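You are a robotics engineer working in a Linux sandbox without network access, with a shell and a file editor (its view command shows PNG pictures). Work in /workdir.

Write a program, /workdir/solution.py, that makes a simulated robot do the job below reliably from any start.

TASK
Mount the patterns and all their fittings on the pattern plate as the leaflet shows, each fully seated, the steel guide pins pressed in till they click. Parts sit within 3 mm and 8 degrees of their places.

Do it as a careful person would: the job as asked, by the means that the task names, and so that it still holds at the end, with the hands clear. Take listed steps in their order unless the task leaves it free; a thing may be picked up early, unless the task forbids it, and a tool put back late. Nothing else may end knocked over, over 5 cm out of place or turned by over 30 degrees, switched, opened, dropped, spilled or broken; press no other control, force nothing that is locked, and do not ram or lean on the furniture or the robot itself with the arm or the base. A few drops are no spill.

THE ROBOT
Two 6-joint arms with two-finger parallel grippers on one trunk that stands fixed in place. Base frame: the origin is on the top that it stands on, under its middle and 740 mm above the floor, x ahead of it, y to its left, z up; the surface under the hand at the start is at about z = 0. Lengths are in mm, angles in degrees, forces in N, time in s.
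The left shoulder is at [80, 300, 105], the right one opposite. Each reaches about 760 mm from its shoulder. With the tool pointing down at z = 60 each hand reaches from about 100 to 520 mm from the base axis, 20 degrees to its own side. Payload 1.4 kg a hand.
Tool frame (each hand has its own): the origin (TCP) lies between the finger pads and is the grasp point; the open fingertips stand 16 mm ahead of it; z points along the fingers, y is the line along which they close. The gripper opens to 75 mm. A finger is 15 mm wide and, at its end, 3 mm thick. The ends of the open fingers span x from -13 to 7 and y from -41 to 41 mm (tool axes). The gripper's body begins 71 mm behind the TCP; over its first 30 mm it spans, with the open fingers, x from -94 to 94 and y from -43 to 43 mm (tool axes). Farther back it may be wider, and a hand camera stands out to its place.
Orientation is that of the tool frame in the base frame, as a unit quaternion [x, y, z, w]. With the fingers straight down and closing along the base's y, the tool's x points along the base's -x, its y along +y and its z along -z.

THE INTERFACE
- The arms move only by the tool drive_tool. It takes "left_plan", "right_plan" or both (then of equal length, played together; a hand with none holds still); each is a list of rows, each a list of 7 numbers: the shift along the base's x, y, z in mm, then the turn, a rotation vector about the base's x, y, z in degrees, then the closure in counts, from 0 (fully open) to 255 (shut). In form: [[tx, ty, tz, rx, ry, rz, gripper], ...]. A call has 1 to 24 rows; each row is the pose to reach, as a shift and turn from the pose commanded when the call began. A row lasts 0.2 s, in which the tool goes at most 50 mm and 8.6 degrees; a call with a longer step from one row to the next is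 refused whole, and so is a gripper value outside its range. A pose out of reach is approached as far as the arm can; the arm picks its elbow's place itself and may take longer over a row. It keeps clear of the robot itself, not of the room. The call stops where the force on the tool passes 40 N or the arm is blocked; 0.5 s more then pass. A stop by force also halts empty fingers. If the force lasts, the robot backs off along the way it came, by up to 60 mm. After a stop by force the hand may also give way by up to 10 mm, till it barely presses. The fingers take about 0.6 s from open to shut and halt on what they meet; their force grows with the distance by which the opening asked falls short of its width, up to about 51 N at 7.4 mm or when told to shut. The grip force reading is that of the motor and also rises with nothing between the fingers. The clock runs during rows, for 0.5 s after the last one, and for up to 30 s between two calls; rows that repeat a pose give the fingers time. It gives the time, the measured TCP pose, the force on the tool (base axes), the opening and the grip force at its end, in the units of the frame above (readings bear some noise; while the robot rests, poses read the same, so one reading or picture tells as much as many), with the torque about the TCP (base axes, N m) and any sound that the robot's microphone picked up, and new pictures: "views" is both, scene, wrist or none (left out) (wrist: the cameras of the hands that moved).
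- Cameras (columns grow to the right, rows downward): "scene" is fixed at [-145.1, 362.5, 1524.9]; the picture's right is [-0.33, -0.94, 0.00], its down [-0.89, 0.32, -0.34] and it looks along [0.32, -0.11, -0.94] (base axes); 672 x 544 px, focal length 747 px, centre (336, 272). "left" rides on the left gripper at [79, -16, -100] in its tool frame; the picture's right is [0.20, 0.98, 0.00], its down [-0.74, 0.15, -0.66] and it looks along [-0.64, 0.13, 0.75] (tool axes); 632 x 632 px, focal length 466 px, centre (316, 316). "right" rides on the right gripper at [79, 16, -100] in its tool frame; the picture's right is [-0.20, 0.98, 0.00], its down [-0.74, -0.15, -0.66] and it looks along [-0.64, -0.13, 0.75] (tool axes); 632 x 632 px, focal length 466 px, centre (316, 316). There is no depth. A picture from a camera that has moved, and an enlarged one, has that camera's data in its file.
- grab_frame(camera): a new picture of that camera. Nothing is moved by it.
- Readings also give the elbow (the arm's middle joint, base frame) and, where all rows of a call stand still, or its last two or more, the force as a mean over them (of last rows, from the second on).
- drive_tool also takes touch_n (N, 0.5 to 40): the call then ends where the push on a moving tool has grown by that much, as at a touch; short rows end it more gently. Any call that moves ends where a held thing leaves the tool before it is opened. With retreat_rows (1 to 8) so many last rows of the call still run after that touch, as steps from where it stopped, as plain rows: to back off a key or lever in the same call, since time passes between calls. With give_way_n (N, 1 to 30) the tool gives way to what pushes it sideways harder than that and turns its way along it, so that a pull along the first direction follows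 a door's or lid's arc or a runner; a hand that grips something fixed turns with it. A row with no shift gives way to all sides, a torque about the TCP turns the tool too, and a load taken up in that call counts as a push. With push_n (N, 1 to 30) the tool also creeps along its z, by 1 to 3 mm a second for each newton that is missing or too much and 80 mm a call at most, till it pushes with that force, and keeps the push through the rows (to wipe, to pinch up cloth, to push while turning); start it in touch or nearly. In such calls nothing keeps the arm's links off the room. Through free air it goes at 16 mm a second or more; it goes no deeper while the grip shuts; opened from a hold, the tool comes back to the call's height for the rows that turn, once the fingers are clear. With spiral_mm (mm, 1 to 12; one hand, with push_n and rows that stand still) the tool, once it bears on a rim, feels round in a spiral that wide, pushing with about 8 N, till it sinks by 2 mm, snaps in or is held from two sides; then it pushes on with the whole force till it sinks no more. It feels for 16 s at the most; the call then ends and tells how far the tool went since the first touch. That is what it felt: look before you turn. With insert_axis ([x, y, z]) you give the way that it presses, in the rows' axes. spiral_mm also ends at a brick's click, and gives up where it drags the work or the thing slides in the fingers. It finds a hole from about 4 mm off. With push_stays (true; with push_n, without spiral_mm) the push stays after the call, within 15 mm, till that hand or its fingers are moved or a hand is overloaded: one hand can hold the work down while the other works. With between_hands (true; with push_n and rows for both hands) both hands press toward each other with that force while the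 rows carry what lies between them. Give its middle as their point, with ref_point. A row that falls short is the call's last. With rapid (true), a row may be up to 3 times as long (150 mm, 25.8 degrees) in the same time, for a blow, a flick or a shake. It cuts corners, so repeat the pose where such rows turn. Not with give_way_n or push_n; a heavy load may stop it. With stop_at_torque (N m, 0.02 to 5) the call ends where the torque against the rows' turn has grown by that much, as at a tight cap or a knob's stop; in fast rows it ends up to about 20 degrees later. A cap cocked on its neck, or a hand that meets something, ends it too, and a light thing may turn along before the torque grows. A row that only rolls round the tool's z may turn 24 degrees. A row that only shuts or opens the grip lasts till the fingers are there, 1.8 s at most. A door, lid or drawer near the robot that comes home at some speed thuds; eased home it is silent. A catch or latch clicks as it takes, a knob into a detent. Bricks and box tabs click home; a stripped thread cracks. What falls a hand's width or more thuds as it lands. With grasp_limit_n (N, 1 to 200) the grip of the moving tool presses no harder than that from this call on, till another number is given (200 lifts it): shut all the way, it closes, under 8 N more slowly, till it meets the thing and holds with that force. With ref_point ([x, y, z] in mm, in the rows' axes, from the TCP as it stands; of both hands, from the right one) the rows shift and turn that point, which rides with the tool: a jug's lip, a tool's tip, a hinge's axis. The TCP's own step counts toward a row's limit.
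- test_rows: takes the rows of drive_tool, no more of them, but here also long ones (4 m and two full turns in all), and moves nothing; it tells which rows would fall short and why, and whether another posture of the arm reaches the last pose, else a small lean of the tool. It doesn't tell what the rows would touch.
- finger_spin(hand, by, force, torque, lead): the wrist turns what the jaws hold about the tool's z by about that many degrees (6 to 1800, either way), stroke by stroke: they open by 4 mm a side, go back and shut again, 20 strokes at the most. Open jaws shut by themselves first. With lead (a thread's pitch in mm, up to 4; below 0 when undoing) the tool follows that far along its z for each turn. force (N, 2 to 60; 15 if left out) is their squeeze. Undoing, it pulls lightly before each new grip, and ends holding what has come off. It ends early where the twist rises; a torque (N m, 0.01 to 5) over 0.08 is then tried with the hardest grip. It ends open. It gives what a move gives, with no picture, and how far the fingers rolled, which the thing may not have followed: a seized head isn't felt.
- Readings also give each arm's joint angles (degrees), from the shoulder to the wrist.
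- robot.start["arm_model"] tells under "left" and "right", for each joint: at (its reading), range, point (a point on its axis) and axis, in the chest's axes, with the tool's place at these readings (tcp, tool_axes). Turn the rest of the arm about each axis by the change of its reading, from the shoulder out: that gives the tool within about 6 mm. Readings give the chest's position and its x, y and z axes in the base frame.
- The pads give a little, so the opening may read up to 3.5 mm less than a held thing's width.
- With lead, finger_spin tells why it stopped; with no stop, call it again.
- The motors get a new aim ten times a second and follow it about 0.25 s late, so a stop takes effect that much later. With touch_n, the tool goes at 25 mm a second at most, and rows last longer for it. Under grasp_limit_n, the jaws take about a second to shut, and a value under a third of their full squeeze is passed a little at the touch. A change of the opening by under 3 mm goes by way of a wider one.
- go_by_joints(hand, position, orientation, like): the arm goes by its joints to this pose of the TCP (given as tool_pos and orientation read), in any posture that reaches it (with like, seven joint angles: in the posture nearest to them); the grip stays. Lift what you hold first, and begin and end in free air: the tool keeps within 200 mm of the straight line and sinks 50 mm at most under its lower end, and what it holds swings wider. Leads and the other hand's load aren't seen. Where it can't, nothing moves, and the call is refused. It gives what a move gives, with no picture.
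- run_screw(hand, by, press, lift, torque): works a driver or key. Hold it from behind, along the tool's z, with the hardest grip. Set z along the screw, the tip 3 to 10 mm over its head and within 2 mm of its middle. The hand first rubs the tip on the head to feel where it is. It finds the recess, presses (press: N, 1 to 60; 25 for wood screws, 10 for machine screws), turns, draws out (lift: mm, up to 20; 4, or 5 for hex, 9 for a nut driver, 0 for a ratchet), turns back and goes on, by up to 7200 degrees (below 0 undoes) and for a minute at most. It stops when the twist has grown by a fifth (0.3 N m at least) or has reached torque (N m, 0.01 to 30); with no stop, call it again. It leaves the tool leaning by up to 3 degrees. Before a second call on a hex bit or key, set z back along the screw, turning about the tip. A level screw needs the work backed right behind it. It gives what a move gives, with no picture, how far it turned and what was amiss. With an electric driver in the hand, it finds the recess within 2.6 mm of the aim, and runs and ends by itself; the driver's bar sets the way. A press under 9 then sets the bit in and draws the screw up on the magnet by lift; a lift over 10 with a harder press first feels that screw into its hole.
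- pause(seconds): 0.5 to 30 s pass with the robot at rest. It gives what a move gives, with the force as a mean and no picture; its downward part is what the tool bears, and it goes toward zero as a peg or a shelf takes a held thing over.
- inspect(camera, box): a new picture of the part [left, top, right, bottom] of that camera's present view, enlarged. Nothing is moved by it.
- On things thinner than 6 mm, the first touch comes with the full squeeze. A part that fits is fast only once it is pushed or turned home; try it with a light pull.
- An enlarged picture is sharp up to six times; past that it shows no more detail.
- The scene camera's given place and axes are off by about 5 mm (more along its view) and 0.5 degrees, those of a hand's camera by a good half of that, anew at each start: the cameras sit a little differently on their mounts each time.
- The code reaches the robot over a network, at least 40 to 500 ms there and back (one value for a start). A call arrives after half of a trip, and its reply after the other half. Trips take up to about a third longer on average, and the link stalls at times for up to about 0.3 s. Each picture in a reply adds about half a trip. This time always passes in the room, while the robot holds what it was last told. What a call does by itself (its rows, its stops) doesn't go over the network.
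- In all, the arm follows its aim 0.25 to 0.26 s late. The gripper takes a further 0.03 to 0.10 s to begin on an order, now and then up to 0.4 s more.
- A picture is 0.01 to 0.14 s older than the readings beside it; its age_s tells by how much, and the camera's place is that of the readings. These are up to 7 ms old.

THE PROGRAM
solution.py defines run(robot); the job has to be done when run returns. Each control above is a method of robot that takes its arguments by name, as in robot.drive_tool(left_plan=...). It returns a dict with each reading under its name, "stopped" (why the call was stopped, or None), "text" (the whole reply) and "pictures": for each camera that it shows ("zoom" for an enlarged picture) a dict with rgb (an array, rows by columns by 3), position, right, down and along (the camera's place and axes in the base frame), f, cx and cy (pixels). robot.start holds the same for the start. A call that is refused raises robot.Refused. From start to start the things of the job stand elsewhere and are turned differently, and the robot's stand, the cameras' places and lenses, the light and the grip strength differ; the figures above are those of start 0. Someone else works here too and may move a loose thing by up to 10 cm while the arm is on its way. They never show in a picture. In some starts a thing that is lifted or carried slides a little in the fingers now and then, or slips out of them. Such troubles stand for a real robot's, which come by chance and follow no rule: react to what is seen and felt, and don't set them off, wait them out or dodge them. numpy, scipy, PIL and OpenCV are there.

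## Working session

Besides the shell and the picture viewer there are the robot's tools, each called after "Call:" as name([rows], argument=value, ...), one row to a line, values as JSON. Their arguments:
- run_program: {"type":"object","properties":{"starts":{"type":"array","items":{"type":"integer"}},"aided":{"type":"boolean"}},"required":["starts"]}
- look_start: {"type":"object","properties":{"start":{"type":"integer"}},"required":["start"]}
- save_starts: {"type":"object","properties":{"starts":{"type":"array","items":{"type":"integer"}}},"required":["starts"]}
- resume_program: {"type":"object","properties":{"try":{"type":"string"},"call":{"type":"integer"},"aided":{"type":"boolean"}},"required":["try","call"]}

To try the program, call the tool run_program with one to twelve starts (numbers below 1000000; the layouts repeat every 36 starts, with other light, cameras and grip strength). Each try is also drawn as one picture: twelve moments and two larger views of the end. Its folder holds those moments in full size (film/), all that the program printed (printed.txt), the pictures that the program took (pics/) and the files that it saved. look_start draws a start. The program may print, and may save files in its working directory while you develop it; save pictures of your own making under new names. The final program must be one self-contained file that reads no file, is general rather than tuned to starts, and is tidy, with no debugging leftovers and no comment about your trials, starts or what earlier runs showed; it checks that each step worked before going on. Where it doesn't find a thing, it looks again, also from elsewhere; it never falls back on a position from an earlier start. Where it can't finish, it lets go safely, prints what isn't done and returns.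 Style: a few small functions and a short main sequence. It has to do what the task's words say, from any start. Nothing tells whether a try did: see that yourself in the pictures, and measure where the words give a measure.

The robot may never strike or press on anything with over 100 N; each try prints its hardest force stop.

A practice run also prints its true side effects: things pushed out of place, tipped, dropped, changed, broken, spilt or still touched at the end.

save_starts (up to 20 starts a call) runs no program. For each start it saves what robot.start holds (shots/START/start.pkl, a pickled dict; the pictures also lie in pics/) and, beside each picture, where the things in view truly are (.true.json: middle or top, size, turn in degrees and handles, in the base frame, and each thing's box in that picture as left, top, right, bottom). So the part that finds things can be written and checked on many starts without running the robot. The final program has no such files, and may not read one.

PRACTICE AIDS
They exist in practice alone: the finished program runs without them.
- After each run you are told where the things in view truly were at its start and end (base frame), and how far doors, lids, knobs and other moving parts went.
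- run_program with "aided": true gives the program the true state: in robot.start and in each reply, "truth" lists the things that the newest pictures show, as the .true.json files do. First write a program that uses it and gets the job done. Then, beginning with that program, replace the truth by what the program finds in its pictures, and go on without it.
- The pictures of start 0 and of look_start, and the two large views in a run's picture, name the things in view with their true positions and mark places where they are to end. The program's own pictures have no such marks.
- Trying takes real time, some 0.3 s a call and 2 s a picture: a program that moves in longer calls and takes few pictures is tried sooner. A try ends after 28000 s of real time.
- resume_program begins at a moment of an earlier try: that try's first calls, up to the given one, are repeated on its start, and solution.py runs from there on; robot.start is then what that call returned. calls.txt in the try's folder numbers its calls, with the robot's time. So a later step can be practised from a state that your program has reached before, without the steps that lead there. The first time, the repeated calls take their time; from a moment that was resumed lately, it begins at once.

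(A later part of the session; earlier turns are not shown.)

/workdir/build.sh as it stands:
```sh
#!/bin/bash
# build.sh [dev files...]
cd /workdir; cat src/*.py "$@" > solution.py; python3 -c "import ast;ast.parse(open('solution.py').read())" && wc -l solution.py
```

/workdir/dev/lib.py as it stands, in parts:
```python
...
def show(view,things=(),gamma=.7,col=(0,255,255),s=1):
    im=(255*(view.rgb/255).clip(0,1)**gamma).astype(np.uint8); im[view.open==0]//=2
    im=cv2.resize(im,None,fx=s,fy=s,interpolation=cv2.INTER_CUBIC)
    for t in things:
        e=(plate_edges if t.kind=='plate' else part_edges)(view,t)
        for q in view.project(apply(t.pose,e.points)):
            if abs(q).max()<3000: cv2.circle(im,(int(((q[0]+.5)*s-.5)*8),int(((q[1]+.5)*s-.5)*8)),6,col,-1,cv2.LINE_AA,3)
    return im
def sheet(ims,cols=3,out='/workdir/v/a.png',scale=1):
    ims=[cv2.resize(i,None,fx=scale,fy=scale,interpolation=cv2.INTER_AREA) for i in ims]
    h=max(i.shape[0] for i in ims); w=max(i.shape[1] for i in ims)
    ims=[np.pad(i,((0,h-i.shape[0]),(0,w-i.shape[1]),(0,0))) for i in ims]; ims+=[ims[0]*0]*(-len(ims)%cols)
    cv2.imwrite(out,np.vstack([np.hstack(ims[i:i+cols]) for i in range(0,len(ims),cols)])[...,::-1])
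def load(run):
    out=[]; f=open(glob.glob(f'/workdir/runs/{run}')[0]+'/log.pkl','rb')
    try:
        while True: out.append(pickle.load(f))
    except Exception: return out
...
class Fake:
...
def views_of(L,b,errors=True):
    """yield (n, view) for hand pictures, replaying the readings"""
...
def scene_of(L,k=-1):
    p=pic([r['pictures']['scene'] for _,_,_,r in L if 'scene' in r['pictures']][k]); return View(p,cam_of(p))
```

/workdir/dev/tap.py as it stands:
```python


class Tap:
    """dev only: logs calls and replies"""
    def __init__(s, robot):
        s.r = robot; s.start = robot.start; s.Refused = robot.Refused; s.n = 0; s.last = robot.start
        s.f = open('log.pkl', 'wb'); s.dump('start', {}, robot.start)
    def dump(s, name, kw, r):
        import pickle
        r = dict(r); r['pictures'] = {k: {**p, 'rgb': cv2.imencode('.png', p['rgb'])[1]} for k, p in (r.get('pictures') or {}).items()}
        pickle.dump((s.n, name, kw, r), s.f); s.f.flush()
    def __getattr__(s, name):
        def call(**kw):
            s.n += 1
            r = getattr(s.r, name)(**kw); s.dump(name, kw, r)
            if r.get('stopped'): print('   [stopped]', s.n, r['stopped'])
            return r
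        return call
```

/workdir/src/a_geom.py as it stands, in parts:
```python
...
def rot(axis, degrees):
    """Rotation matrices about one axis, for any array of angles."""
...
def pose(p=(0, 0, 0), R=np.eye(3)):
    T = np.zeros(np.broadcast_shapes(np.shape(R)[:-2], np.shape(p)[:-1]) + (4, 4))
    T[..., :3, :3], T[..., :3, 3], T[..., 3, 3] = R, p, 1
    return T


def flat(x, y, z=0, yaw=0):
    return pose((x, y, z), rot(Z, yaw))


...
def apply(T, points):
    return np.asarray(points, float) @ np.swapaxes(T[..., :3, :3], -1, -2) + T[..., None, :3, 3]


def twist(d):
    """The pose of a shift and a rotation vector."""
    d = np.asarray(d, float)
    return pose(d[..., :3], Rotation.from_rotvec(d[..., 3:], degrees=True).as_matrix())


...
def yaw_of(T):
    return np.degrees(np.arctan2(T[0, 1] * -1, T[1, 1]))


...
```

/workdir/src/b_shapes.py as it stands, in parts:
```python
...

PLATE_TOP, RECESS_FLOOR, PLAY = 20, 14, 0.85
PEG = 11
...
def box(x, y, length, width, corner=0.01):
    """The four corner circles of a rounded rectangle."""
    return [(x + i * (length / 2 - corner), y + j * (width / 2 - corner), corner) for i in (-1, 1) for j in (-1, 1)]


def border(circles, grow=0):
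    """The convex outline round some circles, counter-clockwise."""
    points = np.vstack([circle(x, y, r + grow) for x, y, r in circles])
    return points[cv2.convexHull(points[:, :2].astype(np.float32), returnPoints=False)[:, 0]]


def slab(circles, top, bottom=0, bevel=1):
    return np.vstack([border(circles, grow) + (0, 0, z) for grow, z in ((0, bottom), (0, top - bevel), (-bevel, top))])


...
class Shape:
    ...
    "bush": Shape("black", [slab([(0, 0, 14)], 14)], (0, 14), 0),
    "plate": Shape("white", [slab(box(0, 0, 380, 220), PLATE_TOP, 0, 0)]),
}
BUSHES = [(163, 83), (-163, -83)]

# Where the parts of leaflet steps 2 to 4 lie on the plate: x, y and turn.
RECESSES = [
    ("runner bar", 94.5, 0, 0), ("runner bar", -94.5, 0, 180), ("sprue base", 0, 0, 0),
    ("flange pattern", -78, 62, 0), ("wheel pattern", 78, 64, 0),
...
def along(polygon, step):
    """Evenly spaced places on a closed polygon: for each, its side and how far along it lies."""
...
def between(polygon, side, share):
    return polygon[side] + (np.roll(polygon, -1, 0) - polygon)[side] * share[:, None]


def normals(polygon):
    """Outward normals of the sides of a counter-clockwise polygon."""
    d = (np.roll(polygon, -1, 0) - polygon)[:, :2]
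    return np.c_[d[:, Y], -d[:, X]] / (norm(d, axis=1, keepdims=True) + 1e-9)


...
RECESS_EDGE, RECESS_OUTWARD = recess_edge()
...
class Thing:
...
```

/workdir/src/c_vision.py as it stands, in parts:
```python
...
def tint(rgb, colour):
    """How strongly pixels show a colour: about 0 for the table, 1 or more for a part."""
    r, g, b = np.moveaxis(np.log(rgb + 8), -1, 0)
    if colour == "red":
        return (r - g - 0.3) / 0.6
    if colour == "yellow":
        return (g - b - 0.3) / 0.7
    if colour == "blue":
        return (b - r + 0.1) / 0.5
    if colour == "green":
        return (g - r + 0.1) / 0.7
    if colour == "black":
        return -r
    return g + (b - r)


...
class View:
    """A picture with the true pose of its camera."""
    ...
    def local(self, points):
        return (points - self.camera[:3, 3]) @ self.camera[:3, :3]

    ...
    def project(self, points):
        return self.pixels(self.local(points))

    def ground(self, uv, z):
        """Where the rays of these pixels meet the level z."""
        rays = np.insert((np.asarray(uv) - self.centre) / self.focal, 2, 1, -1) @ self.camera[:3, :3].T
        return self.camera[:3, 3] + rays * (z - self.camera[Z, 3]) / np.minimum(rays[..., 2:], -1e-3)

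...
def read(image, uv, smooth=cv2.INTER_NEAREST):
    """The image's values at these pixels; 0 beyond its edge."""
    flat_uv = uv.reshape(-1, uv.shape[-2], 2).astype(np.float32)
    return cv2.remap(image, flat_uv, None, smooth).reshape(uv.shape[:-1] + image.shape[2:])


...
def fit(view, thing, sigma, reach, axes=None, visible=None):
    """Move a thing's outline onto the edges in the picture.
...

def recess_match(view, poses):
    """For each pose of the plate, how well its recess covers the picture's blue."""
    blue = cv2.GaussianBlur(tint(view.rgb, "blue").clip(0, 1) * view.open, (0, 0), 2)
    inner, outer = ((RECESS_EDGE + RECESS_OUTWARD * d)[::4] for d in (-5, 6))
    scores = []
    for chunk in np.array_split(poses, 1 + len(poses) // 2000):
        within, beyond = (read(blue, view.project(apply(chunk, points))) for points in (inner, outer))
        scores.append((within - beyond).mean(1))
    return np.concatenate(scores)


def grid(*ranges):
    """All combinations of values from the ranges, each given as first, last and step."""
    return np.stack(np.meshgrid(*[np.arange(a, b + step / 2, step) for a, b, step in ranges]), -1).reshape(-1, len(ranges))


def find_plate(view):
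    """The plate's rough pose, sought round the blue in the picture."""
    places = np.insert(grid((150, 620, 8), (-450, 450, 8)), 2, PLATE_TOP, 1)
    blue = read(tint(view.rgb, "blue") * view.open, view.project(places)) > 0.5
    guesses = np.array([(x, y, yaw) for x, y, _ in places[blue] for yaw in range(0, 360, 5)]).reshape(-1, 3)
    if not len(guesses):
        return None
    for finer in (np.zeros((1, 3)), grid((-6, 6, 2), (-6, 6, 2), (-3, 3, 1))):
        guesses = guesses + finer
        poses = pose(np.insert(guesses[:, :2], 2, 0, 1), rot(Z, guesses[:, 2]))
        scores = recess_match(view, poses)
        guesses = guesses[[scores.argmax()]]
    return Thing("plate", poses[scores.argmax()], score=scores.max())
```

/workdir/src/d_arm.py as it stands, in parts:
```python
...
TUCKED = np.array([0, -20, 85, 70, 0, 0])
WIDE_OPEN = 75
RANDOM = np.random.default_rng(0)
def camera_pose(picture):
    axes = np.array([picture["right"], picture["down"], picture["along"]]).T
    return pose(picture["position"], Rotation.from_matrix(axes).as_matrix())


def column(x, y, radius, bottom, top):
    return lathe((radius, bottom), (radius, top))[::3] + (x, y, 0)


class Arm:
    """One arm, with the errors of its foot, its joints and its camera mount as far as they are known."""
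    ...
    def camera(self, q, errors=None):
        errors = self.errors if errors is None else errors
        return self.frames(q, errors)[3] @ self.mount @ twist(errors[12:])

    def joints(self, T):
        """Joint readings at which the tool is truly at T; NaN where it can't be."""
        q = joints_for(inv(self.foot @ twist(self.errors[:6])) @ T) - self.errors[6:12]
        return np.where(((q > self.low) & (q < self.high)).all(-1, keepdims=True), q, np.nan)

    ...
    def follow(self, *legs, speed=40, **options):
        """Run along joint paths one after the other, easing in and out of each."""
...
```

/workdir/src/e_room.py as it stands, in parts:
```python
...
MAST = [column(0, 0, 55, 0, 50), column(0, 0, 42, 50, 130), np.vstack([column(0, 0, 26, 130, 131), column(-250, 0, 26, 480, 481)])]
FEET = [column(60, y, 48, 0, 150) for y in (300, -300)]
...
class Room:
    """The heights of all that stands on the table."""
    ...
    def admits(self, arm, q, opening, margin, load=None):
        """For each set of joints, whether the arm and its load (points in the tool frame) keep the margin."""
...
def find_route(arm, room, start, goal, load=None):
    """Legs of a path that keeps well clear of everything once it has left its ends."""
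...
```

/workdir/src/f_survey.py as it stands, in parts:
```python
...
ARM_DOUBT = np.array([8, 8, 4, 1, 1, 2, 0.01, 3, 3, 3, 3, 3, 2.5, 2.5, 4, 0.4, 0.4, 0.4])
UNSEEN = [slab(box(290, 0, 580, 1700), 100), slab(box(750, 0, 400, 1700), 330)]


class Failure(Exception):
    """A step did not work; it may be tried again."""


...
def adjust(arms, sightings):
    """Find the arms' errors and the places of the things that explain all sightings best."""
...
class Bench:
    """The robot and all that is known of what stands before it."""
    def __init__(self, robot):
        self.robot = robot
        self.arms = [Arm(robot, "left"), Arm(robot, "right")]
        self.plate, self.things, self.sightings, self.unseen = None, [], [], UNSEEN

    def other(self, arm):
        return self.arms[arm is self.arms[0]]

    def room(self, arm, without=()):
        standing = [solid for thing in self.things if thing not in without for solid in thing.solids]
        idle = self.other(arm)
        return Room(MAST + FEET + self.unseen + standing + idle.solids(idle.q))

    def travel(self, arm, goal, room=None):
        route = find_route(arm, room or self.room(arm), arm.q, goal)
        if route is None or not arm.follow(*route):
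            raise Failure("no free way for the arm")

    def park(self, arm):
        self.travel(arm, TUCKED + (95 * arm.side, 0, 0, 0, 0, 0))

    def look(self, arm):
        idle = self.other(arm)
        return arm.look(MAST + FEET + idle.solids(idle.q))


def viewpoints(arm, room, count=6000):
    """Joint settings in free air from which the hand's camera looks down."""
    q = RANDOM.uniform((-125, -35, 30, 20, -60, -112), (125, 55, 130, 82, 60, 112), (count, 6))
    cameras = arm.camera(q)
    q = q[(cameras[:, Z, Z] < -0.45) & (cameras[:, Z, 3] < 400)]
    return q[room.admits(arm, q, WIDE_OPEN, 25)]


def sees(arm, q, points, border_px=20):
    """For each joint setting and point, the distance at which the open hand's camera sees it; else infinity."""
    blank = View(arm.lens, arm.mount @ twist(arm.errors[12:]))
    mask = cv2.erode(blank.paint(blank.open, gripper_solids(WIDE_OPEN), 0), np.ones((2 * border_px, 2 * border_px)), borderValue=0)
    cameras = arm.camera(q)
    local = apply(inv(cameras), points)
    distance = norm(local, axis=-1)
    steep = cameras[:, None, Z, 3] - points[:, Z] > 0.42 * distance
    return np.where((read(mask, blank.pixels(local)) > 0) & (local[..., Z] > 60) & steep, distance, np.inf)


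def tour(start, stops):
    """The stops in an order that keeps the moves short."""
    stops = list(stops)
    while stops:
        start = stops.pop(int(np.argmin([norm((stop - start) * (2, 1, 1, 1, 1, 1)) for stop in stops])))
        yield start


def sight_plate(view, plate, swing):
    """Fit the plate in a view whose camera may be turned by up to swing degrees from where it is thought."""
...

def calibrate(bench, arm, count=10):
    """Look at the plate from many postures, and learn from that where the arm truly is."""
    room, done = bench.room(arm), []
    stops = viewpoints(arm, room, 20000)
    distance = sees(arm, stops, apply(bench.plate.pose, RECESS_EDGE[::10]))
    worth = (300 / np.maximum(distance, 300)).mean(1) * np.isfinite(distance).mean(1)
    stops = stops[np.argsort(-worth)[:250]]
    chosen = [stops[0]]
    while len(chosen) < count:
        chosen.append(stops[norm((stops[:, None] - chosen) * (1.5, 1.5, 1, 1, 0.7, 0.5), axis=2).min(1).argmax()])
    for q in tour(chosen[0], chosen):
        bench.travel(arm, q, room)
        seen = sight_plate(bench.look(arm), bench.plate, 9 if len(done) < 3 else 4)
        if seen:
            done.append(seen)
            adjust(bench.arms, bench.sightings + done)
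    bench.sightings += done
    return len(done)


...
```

View /workdir/v/a.png

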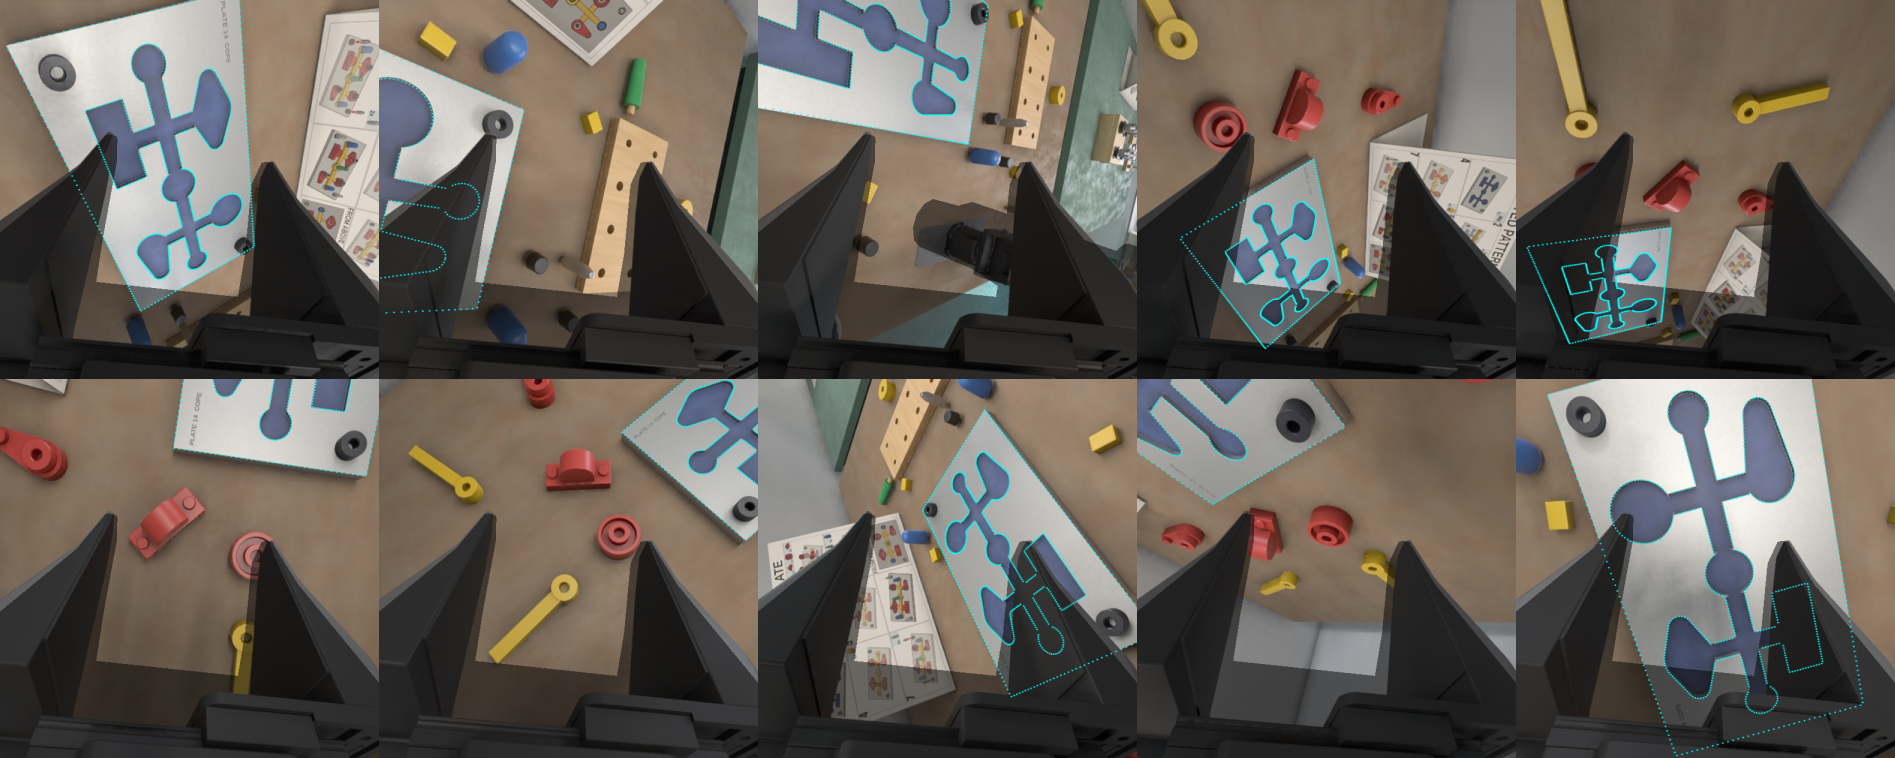

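```bash
cd /workdir; python3 - <<'E'
exec(open('/workdir/dev/lib.py').read())
ims=[]
for r in ('012_start7','012_start10','012_start22','012_start6'):
    v=scene_of(load(r)); im=show(v,s=1.4)
    for x in range(0,672,50): cv2.line(im,(int(x*1.4),0),(int(x*1.4),10),(255,255,0)); cv2.putText(im,str(x),(int(x*1.4),22),0,.4,(255,255,0))
    for x in range(0,544,50): cv2.line(im,(0,int(x*1.4)),(10,int(x*1.4)),(255,255,0)); cv2.putText(im,str(x),(12,int(x*1.4)),0,.4,(255,255,0))
    ims.append(im)
sheet(ims,2)
E
```

```text
(no output)
```

View /workdir/v/a.png

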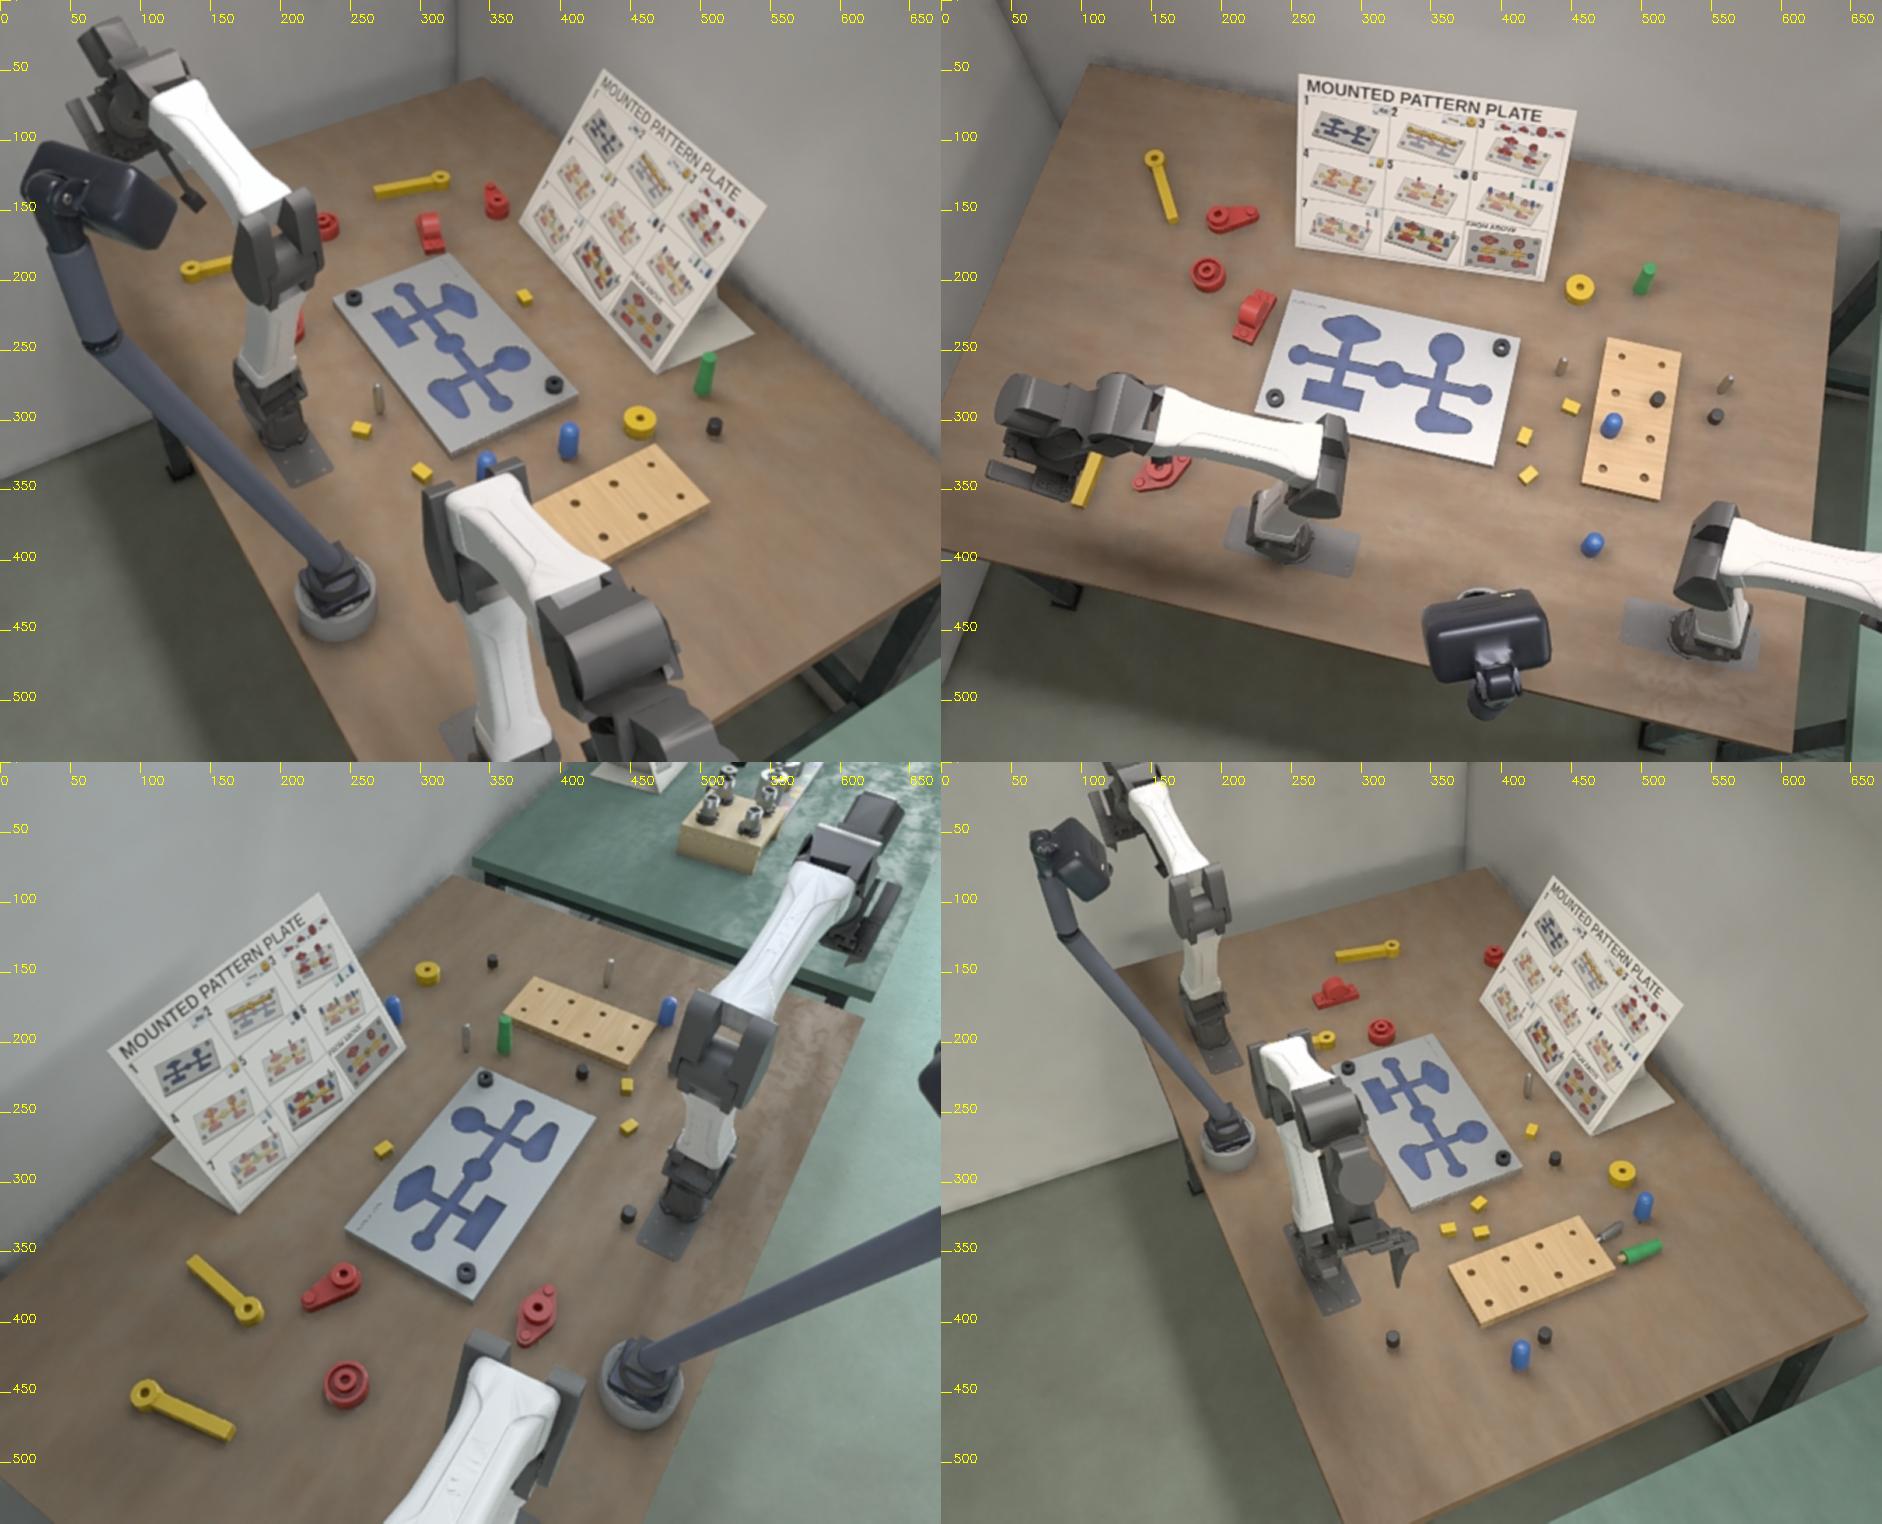

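```bash
cd /workdir; python3 - <<'E'
exec(open('/workdir/dev/lib.py').read())
off={'7':(0,0),'10':(941,0),'22':(0,762),'6':(941,762)}
C={'7':[(604,68),(767,205),(656,374),(519,222)],'10':[(1298,74),(1577,110),(1545,281),(1296,246)],'22':[(107,1051),(319,893),(406,1049),(238,1215)],'6':[(1553,876),(1684,1005),(1592,1135),(1480,1000)]}
V={}
for k in C:
    v=V[k]=scene_of(load('012_start'+k)); P=find_plate(v); f=fit(v,P,(20,20,20,1,1,2),6); v.camera=flat(*f.pose[:2,3],0,yaw_of(f.pose))@inv(f.pose)@v.camera
    uv=(np.array(C[k])-off[k]+.5)/1.4-.5
    def m(x): return apply(flat(x[0],x[1],0,x[2]),[(x[4],x[3]/2,x[5]),(x[4],-x[3]/2,x[5]),(0,-x[3]/2,0),(0,x[3]/2,0)])
    r=least_squares(lambda x:(v.project(m(x))-uv).ravel(),[600,P.pose[1,3],0,400,100,270]); print(k,r.x,abs(r.fun).max(),f.pose[:3,3],f.share)
def ray(k,p): v=V[k]; uv=(np.array(p)-off[k]+.5)/1.4-.5; d=v.ground(uv,0)-v.camera[:3,3]; return v.camera[:3,3],d/norm(d)
for name,obs in dict(knee={'7':(100,345),'6':(1070,935),'10':(1487,703)},neck={'7':(50,185),'6':(1045,845),'10':(1497,680)},head={'7':(115,190),'6':(1080,860),'10':(1487,625)},low={'7':(330,560),'6':(1226,1115),'22':(655,1355)}).items():
    A=np.zeros((3,3));b=np.zeros(3)
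    for k,p in obs.items(): o,d=ray(k,p); M=np.eye(3)-np.outer(d,d); A+=M;b+=M@o
    print(name,np.linalg.solve(A,b))
print('foot',V['7'].ground((np.array([755,332]))/1.4,0),V['7'].ground((np.array([656,374]))/1.4,0))
L=load('012_start10'); b=Bench(Fake(L)); e,P=pickle.load(open('runs/012_start10/cal.pkl','rb'))
for a,x in zip(b.arms,e): a.errors=x
ims=[]
for v in views_of(L,b):
    G=np.stack(np.broadcast_arrays(np.arange(530,230,-.5)[:,None],np.arange(-70,-270,-.5)[None],20),-1); uv=v.project(G); ok=read(v.open,uv).mean()
    if ok>.7 and v.local(G[300,200])[2]>0:
        im=read(v.rgb,uv,cv2.INTER_LINEAR).astype(np.uint8); im[::20,::20]=(0,255,255); im[::100,::2]=im[::2,::100]=(0,0,255); ims.append((norm(v.local(G[300,200])),im))
ims=[i for _,i in sorted(ims,key=lambda t:t[0])][:4]; sheet(ims,4)
E
```

```text
7 [603.15 329.6   -3.22 420.77 148.14 263.29] 0.4654934463407585 [345.61 321.09   8.1 ] 1.0
10 [568.02 226.99   3.93 421.55 145.92 264.97] 0.21863925120104 [352.54 228.84   4.18] 1.0
22 [ 605.78 -142.33   -1.58  419.24  147.02  263.03] 0.08225686075992655 [ 346.13 -180.89    7.11] 0.9832089552238806
6 [611.19 -39.34   2.92 420.6  148.33 259.77] 0.10911860212905822 [349.31 -87.67  -4.96] 1.0
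knee [-161.54   10.41  530.59]
neck [-157.69   14.35  681.8 ]
head [-113.53   28.78  645.24]
low [ -2.96  -8.98 103.67]
foot [782.75 110.43   0.  ] [591.22 117.5    0.  ]
```

View /workdir/v/a.png

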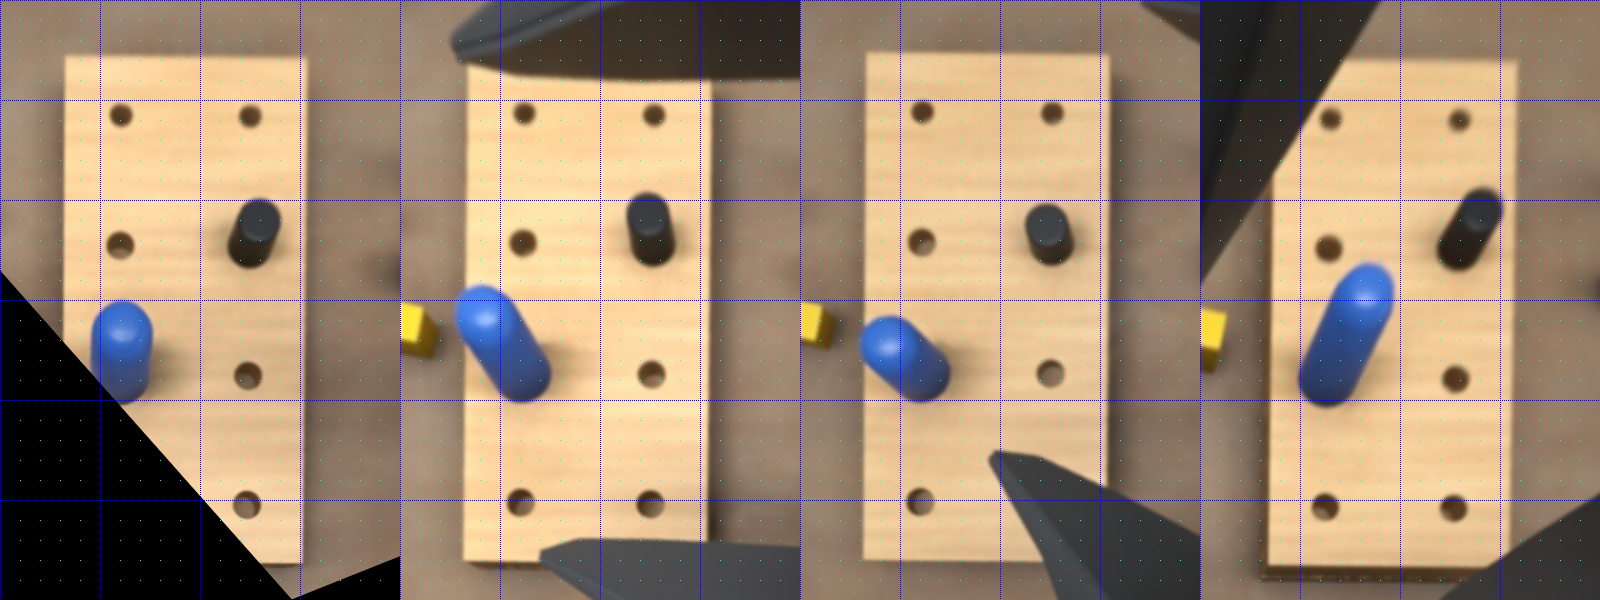

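```bash
cd /workdir && python3 - <<'E'
import re
def sub(f,a,b):
    s=open(f).read(); assert a in s,(f,a); open(f,'w').write(s.replace(a,b))
def cut(f,a,b,new):
    s=open(f).read(); i=s.index(a); j=s.index(b,i) if b else len(s); open(f,'w').write(s[:i]+new+s[j:])
open('dev/ed.py','w').write('''def sub(f,a,b):
    f='/workdir/src/'+f; s=open(f).read(); assert s.count(a)==1,(f,a,s.count(a)); open(f,'w').write(s.replace(a,b))
def cut(f,a,b,new):
    f='/workdir/src/'+f; s=open(f).read(); i=s.index(a); j=s.index(b,i+1) if b else len(s); open(f,'w').write(s[:i]+new+s[j:])
''')
exec(open('dev/ed.py').read())
sub('b_shapes.py','''PLATE_TOP, 0, 0)]),
}
''','''PLATE_TOP, 0, 0)]),
    "rack": Shape("wood", [slab(box(0, 0, 253, 122), RACK_TOP, 0, 0)], None, 180),
    "leaflet": Shape("white", [np.array([(147 * s, y, 263 * s) for s in (k / 20, (k + 1) / 20) for y in (-210, 210)])
                               for k in range(20)] + [slab(box(95, 0, 190, 420), 3, 0, 0)]),
}
RACK_HOLES = [(x, y, RACK_TOP) for x in (-97.5, -32.5, 32.5, 97.5) for y in (-32.5, 32.5)]
''')
sub('b_shapes.py','PLATE_TOP, RECESS_FLOOR, PLAY = 20, 14, 0.85','PLATE_TOP, RECESS_FLOOR, PLAY, RACK_TOP = 20, 14, 0.85, 20')
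sub('c_vision.py','''    return g + (b - r)
''','''    if colour == "wood":
        return 2 * r - b
    return g + (b - r)
''')
cut('c_vision.py','def recess_match','def grid','''def contrast(view, image, poses, inner, outer):
    """For each pose, by how much the image is higher at the inner points than at the outer ones."""
    scores = []
    for chunk in np.array_split(poses, 1 + len(poses) // 2000):
        within, beyond = (view.project(apply(chunk, points)) for points in (inner, outer))
        steps = (read(image, within) - read(image, beyond)).clip(-0.6, 0.6)
        scores.append((steps * read(view.open, within) * read(view.open, beyond)).mean(1))
    return np.concatenate(scores)


def recess_match(view, poses):
    blue = cv2.GaussianBlur(tint(view.rgb, "blue").clip(0, 1), (0, 0), 2)
    return contrast(view, blue, poses, *((RECESS_EDGE + RECESS_OUTWARD * d)[::4] for d in (-5, 6)))


def leaflet_match(view, poses):
    slope = pose(R=rot(Y, -60.8))
    sheet = border(box(150, 0, 300, 420))
    side, share = along(sheet, 30)
    edge, outward = between(sheet, side, share), np.pad(normals(sheet)[side], ((0, 0), (0, 1)))
    return contrast(view, tint(view.rgb, "white"), poses, *(apply(slope, edge + outward * d) for d in (-9, 9)))


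''')
cut('c_vision.py','def find_plate',None,'''def best_place(view, kind, match, guesses):
    """The thing at the best of some guesses (x, y, turn), refined."""
    for finer in (np.zeros((1, 3)), grid((-14, 14, 2), (-14, 14, 2), (-4, 4, 1))):
        guesses = guesses + finer
        poses = pose(np.insert(guesses[:, :2], 2, 0, 1), rot(Z, guesses[:, 2]))
        scores = match(view, poses)
        guesses = guesses[[scores.argmax()]]
    return Thing(kind, poses[scores.argmax()], score=scores.max())


def find_plate(view):
    """The plate's rough pose, sought round the blue in the picture."""
    places = np.insert(grid((150, 620, 8), (-600, 600, 8)), 2, PLATE_TOP, 1)
    blue = read(tint(view.rgb, "blue") * view.open, view.project(places))
    places = places[np.argsort(-blue)[:500], :2]
    return best_place(view, "plate", recess_match, np.array([(x, y, yaw) for x, y in places for yaw in range(0, 360, 5)]))


def find_leaflet(view):
    return best_place(view, "leaflet", leaflet_match, grid((450, 750, 12), (-600, 600, 12), (-24, 24, 4)))


def find_table(view):
    """How far the wooden top reaches: lowest and highest x and y."""
    xs, ys = np.arange(-400, 1300, 10), np.arange(-1400, 1400, 10)
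    uv = view.project(np.stack(np.broadcast_arrays(xs[:, None], ys, 0), -1))
    chroma = np.diff(np.log(read(view.rgb, uv) + 8), axis=2)
    near = chroma[(xs > 0) & (xs < 500)][:, abs(ys) < 400].reshape(-1, 2)
    wood = norm(chroma - np.median(near[near.sum(1) < -0.25], 0), axis=2) < 0.11
    wood = cv2.morphologyEx(wood.astype(np.uint8), cv2.MORPH_OPEN, np.ones((3, 3)))
    return np.array([values[wood.sum(axis) > 18][[0, -1]] for values, axis in ((xs, 1), (ys, 0))]).T
''')
cut('e_room.py','MAST =','FEET','''MAST = [column(0, 0, 55, 0, 50), column(0, 0, 42, 50, 130)] + [column(-20 * k, 0, 32, 100 + 54 * k, 170 + 60 * k) for k in range(11)]
''')
cut('f_survey.py','UNSEEN =','class Failure','''UNSEEN = [slab(box(290, 0, 900, 1900), 100), slab(box(750, 0, 420, 1900), 330)]
FOLDED = np.array([0, -30, 75, 75, 0, 0])


''')
cut('f_survey.py','        self.plate, self.things','    def other','''        self.plate, self.things, self.sightings, self.unseen = None, [], [], UNSEEN
        self.table = find_table(self.overview(robot.start))

    def overview(self, reply=None):
        picture = (reply or self.robot.grab_frame(camera="scene"))["pictures"]["scene"]
        return View(picture, camera_pose(picture))

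    def walls(self):
        """Walls and other furniture may begin a little beyond the table's far edge and ends."""
        (_, right), (back, left) = self.table
        return [slab(box(x, y, length, width), 2000) for x, y, length, width in
                ((back + 190, 0, 400, 3000), (300, max(left + 100, 430) + 500, 2000, 1000), (300, min(right - 100, -430) - 500, 2000, 1000))]

''')
sub('f_survey.py','Room(MAST + FEET + self.unseen','Room(MAST + FEET + self.walls() + self.unseen')
cut('f_survey.py','    def park','    def look','''    def park(self, arm):
        room = self.room(arm)
        options = FOLDED + np.outer((70, 35, 0), (arm.side, 0, 0, 0, 0, 0))
        q = options[np.append(room.admits(arm, options[:-1], WIDE_OPEN, 25), True).argmax()]
        if abs(q - arm.q).max() > 3:
            self.travel(arm, q, room)

''')
cut('f_survey.py','def viewpoints','def sees','''def viewpoints(arm, room, targets, near, far, count=8000):
    """Joint settings in free air from which the hand's camera looks at one of the targets."""
    distance, heading, dip, roll, aside = RANDOM.uniform((near, 0, 35, 0, -12), (far, 360, 88, 360, 12), (count, 5)).T
    sight = pose(RANDOM.choice(targets, count), rot(Z, heading) @ rot(Y, 90 + dip) @ rot(Z, roll))
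    cameras = sight @ pose(np.outer(distance, (0, 0, -1)), rot(Y, aside) @ rot(X, -16))
    q = arm.joints(cameras @ inv(arm.mount @ twist(arm.errors[12:])))
    q = q[(abs(q[:, 0]) < 120) & (q[:, 1] > -40) & (abs(q[:, 4]) < 70) & (q[:, 2] < 140) & (q[:, 3] > -20)]
    return q[room.admits(arm, q, WIDE_OPEN, 25)]


''')
cut('f_survey.py','def calibrate',None,'''def views_from(bench, arm, room, stops):
    """A view from each of the stops that the arm can get to."""
    for q in stops:
        route = find_route(arm, room, arm.q, q)
        if route and arm.follow(*route):
            yield bench.look(arm)


def calibrate(bench, arm, count=10):
    """Look at the plate from many postures, and learn from that where the arm truly is."""
    room, done = bench.room(arm), []
    edge = apply(bench.plate.pose, RECESS_EDGE[::10])
    stops = viewpoints(arm, room, edge, 200, 520, 24000)
    distance = sees(arm, stops, edge, 40)
    worth = (350 / np.maximum(distance, 350)).mean(1)
    stops = stops[np.argsort(-worth)[:len(stops) // 3]]
    chosen = [stops[0]]
    while len(chosen) < count:
        chosen.append(stops[norm((stops[:, None] - chosen) * (1.5, 1.5, 1, 1, 0.7, 0.5), axis=2).min(1).argmax()])
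    for view in views_from(bench, arm, room, tour(chosen[0], chosen)):
        seen = sight_plate(view, bench.plate, 11 if len(done) < 4 else 5)
        if seen:
            done.append(seen)
            adjust(bench.arms, bench.sightings + done)
    bench.sightings += done
    return len(done)


def sweep(bench, arm, places, times, limit=12):
    """Views that show each of the places several times, from different sides."""
    room = bench.room(arm)
    stops = viewpoints(arm, room, places, 260, 520, 12000)
    eyes = arm.camera(stops)[:, :3, 3]
    worth = np.clip((700 - sees(arm, stops, places, 12)) / 250, 0, 1)
    wanted, chosen = np.full(len(places), float(times)), []
    while len(chosen) < limit:
        gain = np.minimum(worth, wanted) @ wanted ** 2
        best = gain.argmax()
        if gain[best] < 0.015 * len(places):
            break
        chosen.append(stops[best])
        wanted = np.maximum(wanted - worth[best], 0)
        worth *= np.clip(norm(eyes - eyes[best], axis=1) / 120, 0, 1)[:, None] ** 0.3
    return views_from(bench, arm, room, tour(arm.q, chosen))


def territory(bench, arm):
    """Places on the table that this arm is to search."""
    low, high = bench.table
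    places = np.insert(grid((low[X] + 20, high[X] - 60, 30), (low[Y] + 40, high[Y] - 40, 30)), 2, 20, 1)
    own, other = (norm(places[:, :2] - a.foot[:2, 3], axis=1) for a in (arm, bench.other(arm)))
    on_plate = (abs(apply(inv(bench.plate.pose), places)[:, :2]) < (170, 90)).all(1)
    return places[(own > 70) & (own < 740) & (own < other + 60) & ~on_plate]
''')
E
cat > dev/exp2.py <<'E'

def run(robot):
    import time,pickle; np.set_printoptions(precision=2,suppress=True,linewidth=200)
    robot=Tap(robot); b=Bench(robot)
    for arm in b.arms:
        arm.follow(arm.q+(TUCKED-arm.q)*(0,.5,.5,.5,0,0)); b.park(arm)
    b.plate=find_plate(b.overview())
    for arm in b.arms:
        n=calibrate(b,arm); m=sum(1 for v in sweep(b,arm,territory(b,arm),2)); print(n,m,round(time.process_time()))
        b.park(arm)
    s=adjust(b.arms,b.sightings); print(s.fun[:6*len(b.sightings)].reshape(-1,6).std(0))
    pickle.dump(([a.errors for a in b.arms],b.plate.pose),open('cal.pkl','wb'))
E
./build.sh dev/tap.py dev/exp2.py
cat > /tmp/t2.py <<'E'
exec(open('/workdir/dev/lib.py').read())
class F2:
    def __init__(s,k): s.start=pickle.load(open(f'/workdir/shots/{k}/start.pkl','rb'))
def drive(self,path,**o): self.q=self.aim=path[-1]; self.rows=getattr(self,'rows',0)+len(path); return True
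Arm.drive=drive; Bench.look=lambda s,a: a.q; sight_plate=lambda *a: None
for k in range(24):
    b=Bench(F2(k)); v=b.overview(b.robot.start); b.plate=find_plate(v); t0=time.time(); lf=find_leaflet(v); t1=time.time()-t0; o=[]
    if k in (0,3,7,22):
      for arm in b.arms: arm.follow(arm.q+(TUCKED-arm.q)*(0,.5,.5,.5,0,0)); b.park(arm)
      for arm in b.arms:
        calibrate(b,arm); P=territory(b,arm); qs=np.array(list(sweep(b,arm,P,2))); c=(sees(arm,qs,P,12)<650).sum(0); b.park(arm); o+=[(len(qs),np.bincount(c)[:3],arm.rows,arm.q[0])]
    print(k,(b.table-b.plate.pose[:2,3]).ravel(),'leaf',lf.pose[:2,3]-b.plate.pose[:2,3],round(yaw_of(lf.pose)),round(lf.score,2),round(t1,1),o,round(time.time()-t0,1))
import resource; print(resource.getrusage(0).ru_maxrss/1e3)
E
python3 /tmp/t2.py
```

```text
896 solution.py
0 [-418. -670.  472.  680.] leaf [234.  -8.] 2 0.42 0.1 [(12, array([ 22, 145, 259]), 326, np.float64(70.0)), (12, array([ 39,  35, 120]), 339, np.float64(-70.0))] 0.9
1 [-428. -686.  482.  674.] leaf [240. -38.] 7 0.47 0.1 [] 0.1
2 [-416. -674.  464.  676.] leaf [222. -18.] -1 0.47 0.2 [] 0.2
3 [-422. -680.  458.  670.] leaf [250.   6.] -2 0.38 0.1 [(12, array([ 39, 141, 394]), 318, np.float64(70.0)), (12, array([22, 16, 68]), 322, np.float64(-35.0))] 0.9
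4 [-270. -438.  640.  932.] leaf [414. 242.] 6 0.42 0.1 [] 0.1
5 [-418. -680.  482.  680.] leaf [254.  18.] -4 0.41 0.1 [] 0.1
6 [-416. -522.  474.  828.] leaf [256. 208.] 3 0.42 0.1 [] 0.1
7 [-420. -688.  480.  682.] leaf [260.  14.] -3 0.38 0.1 [(12, array([ 67, 207, 324]), 322, np.float64(70.0)), (10, array([13, 15, 55]), 259, np.float64(0.0))] 0.8
8 [-420. -682.  480.  678.] leaf [252. -58.] -1 0.35 0.2 [] 0.2
9 [-424. -674.  476.  676.] leaf [254. -24.] 0 0.41 0.1 [] 0.1
10 [-424. -670.  486.  680.] leaf [214.   4.] 3 0.44 0.2 [] 0.2
11 [-426. -840.  474.  500.] leaf [ 202. -182.] 8 0.32 0.1 [] 0.1
12 [-414. -680.  476.  680.] leaf [216.  -4.] 2 0.4 0.1 [] 0.1
13 [-416. -670.  474.  670.] leaf [204. 132.] 6 0.45 0.1 [] 0.1
14 [-416. -648.  474.  672.] leaf [236. -34.] 2 0.38 0.1 [] 0.1
15 [-416. -678.  474.  672.] leaf [234. 100.] -3 0.43 0.2 [] 0.2
16 [-414. -670.  476.  670.] leaf [268.  60.] -3 0.42 0.1 [] 0.1
17 [-428. -838.  472.  522.] leaf [ 268. -144.] 1 0.37 0.2 [] 0.2
18 [-414. -682.  476.  678.] leaf [260.  34.] -3 0.45 0.1 [] 0.1
19 [-424. -680.  476.  680.] leaf [198.  86.] -7 0.48 0.1 [] 0.1
20 [-416. -684.  474.  676.] leaf [254.  72.] 0 0.33 0.2 [] 0.2
21 [-416. -682.  474.  678.] leaf [236. -60.] -5 0.3 0.2 [] 0.2
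22 [ -418. -1176.   482.   644.] leaf [262.  44.] -3 0.39 0.1 [(12, array([21, 25, 94]), 334, np.float64(70.0)), (12, array([ 57, 150, 375]), 307, np.float64(-70.0))] 0.9
23 [-418. -676.  472.  674.] leaf [268. -50.] -1 0.43 0.1 [] 0.1
166.804
```

```bash
cd /workdir && python3 - <<'E'
exec(open('dev/ed.py').read())
sub('f_survey.py',', slab(box(750, 0, 420, 1900), 330)]',']')
sub('f_survey.py','''        self.table = find_table(self.overview(robot.start))
''','''        first = self.overview(robot.start)
        self.table, self.leaflet = find_table(first), find_leaflet(first)
''')
sub('f_survey.py','self.walls() + self.unseen','self.walls() + self.leaflet.solids + self.unseen')
sub('c_vision.py','''    return np.array([values[wood.sum(axis) > 18][[0, -1]] for values, axis in ((xs, 1), (ys, 0))]).T
''','''    spans = [values[wood.sum(axis) > 18] for values, axis in ((xs, 1), (ys, 0))]
    return np.array([max(np.split(span, 1 + np.flatnonzero(np.diff(span) > 250)), key=len)[[0, -1]] for span in spans]).T
''')
E
./build.sh dev/tap.py dev/exp2.py; python3 /tmp/t2.py | cut -c1-60 | sed -n '4p;22,23p'
```

```text
898 solution.py
3 [-422. -680.  458.  670.] leaf [250.   6.] -2 0.38 0.1 [(1
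21 [-416. -682.  474.  678.] leaf [236. -60.] -5 0.3 0.1 [] 
22 [-418. -686.  482.  644.] leaf [262.  44.] -3 0.39 0.1 [(
```

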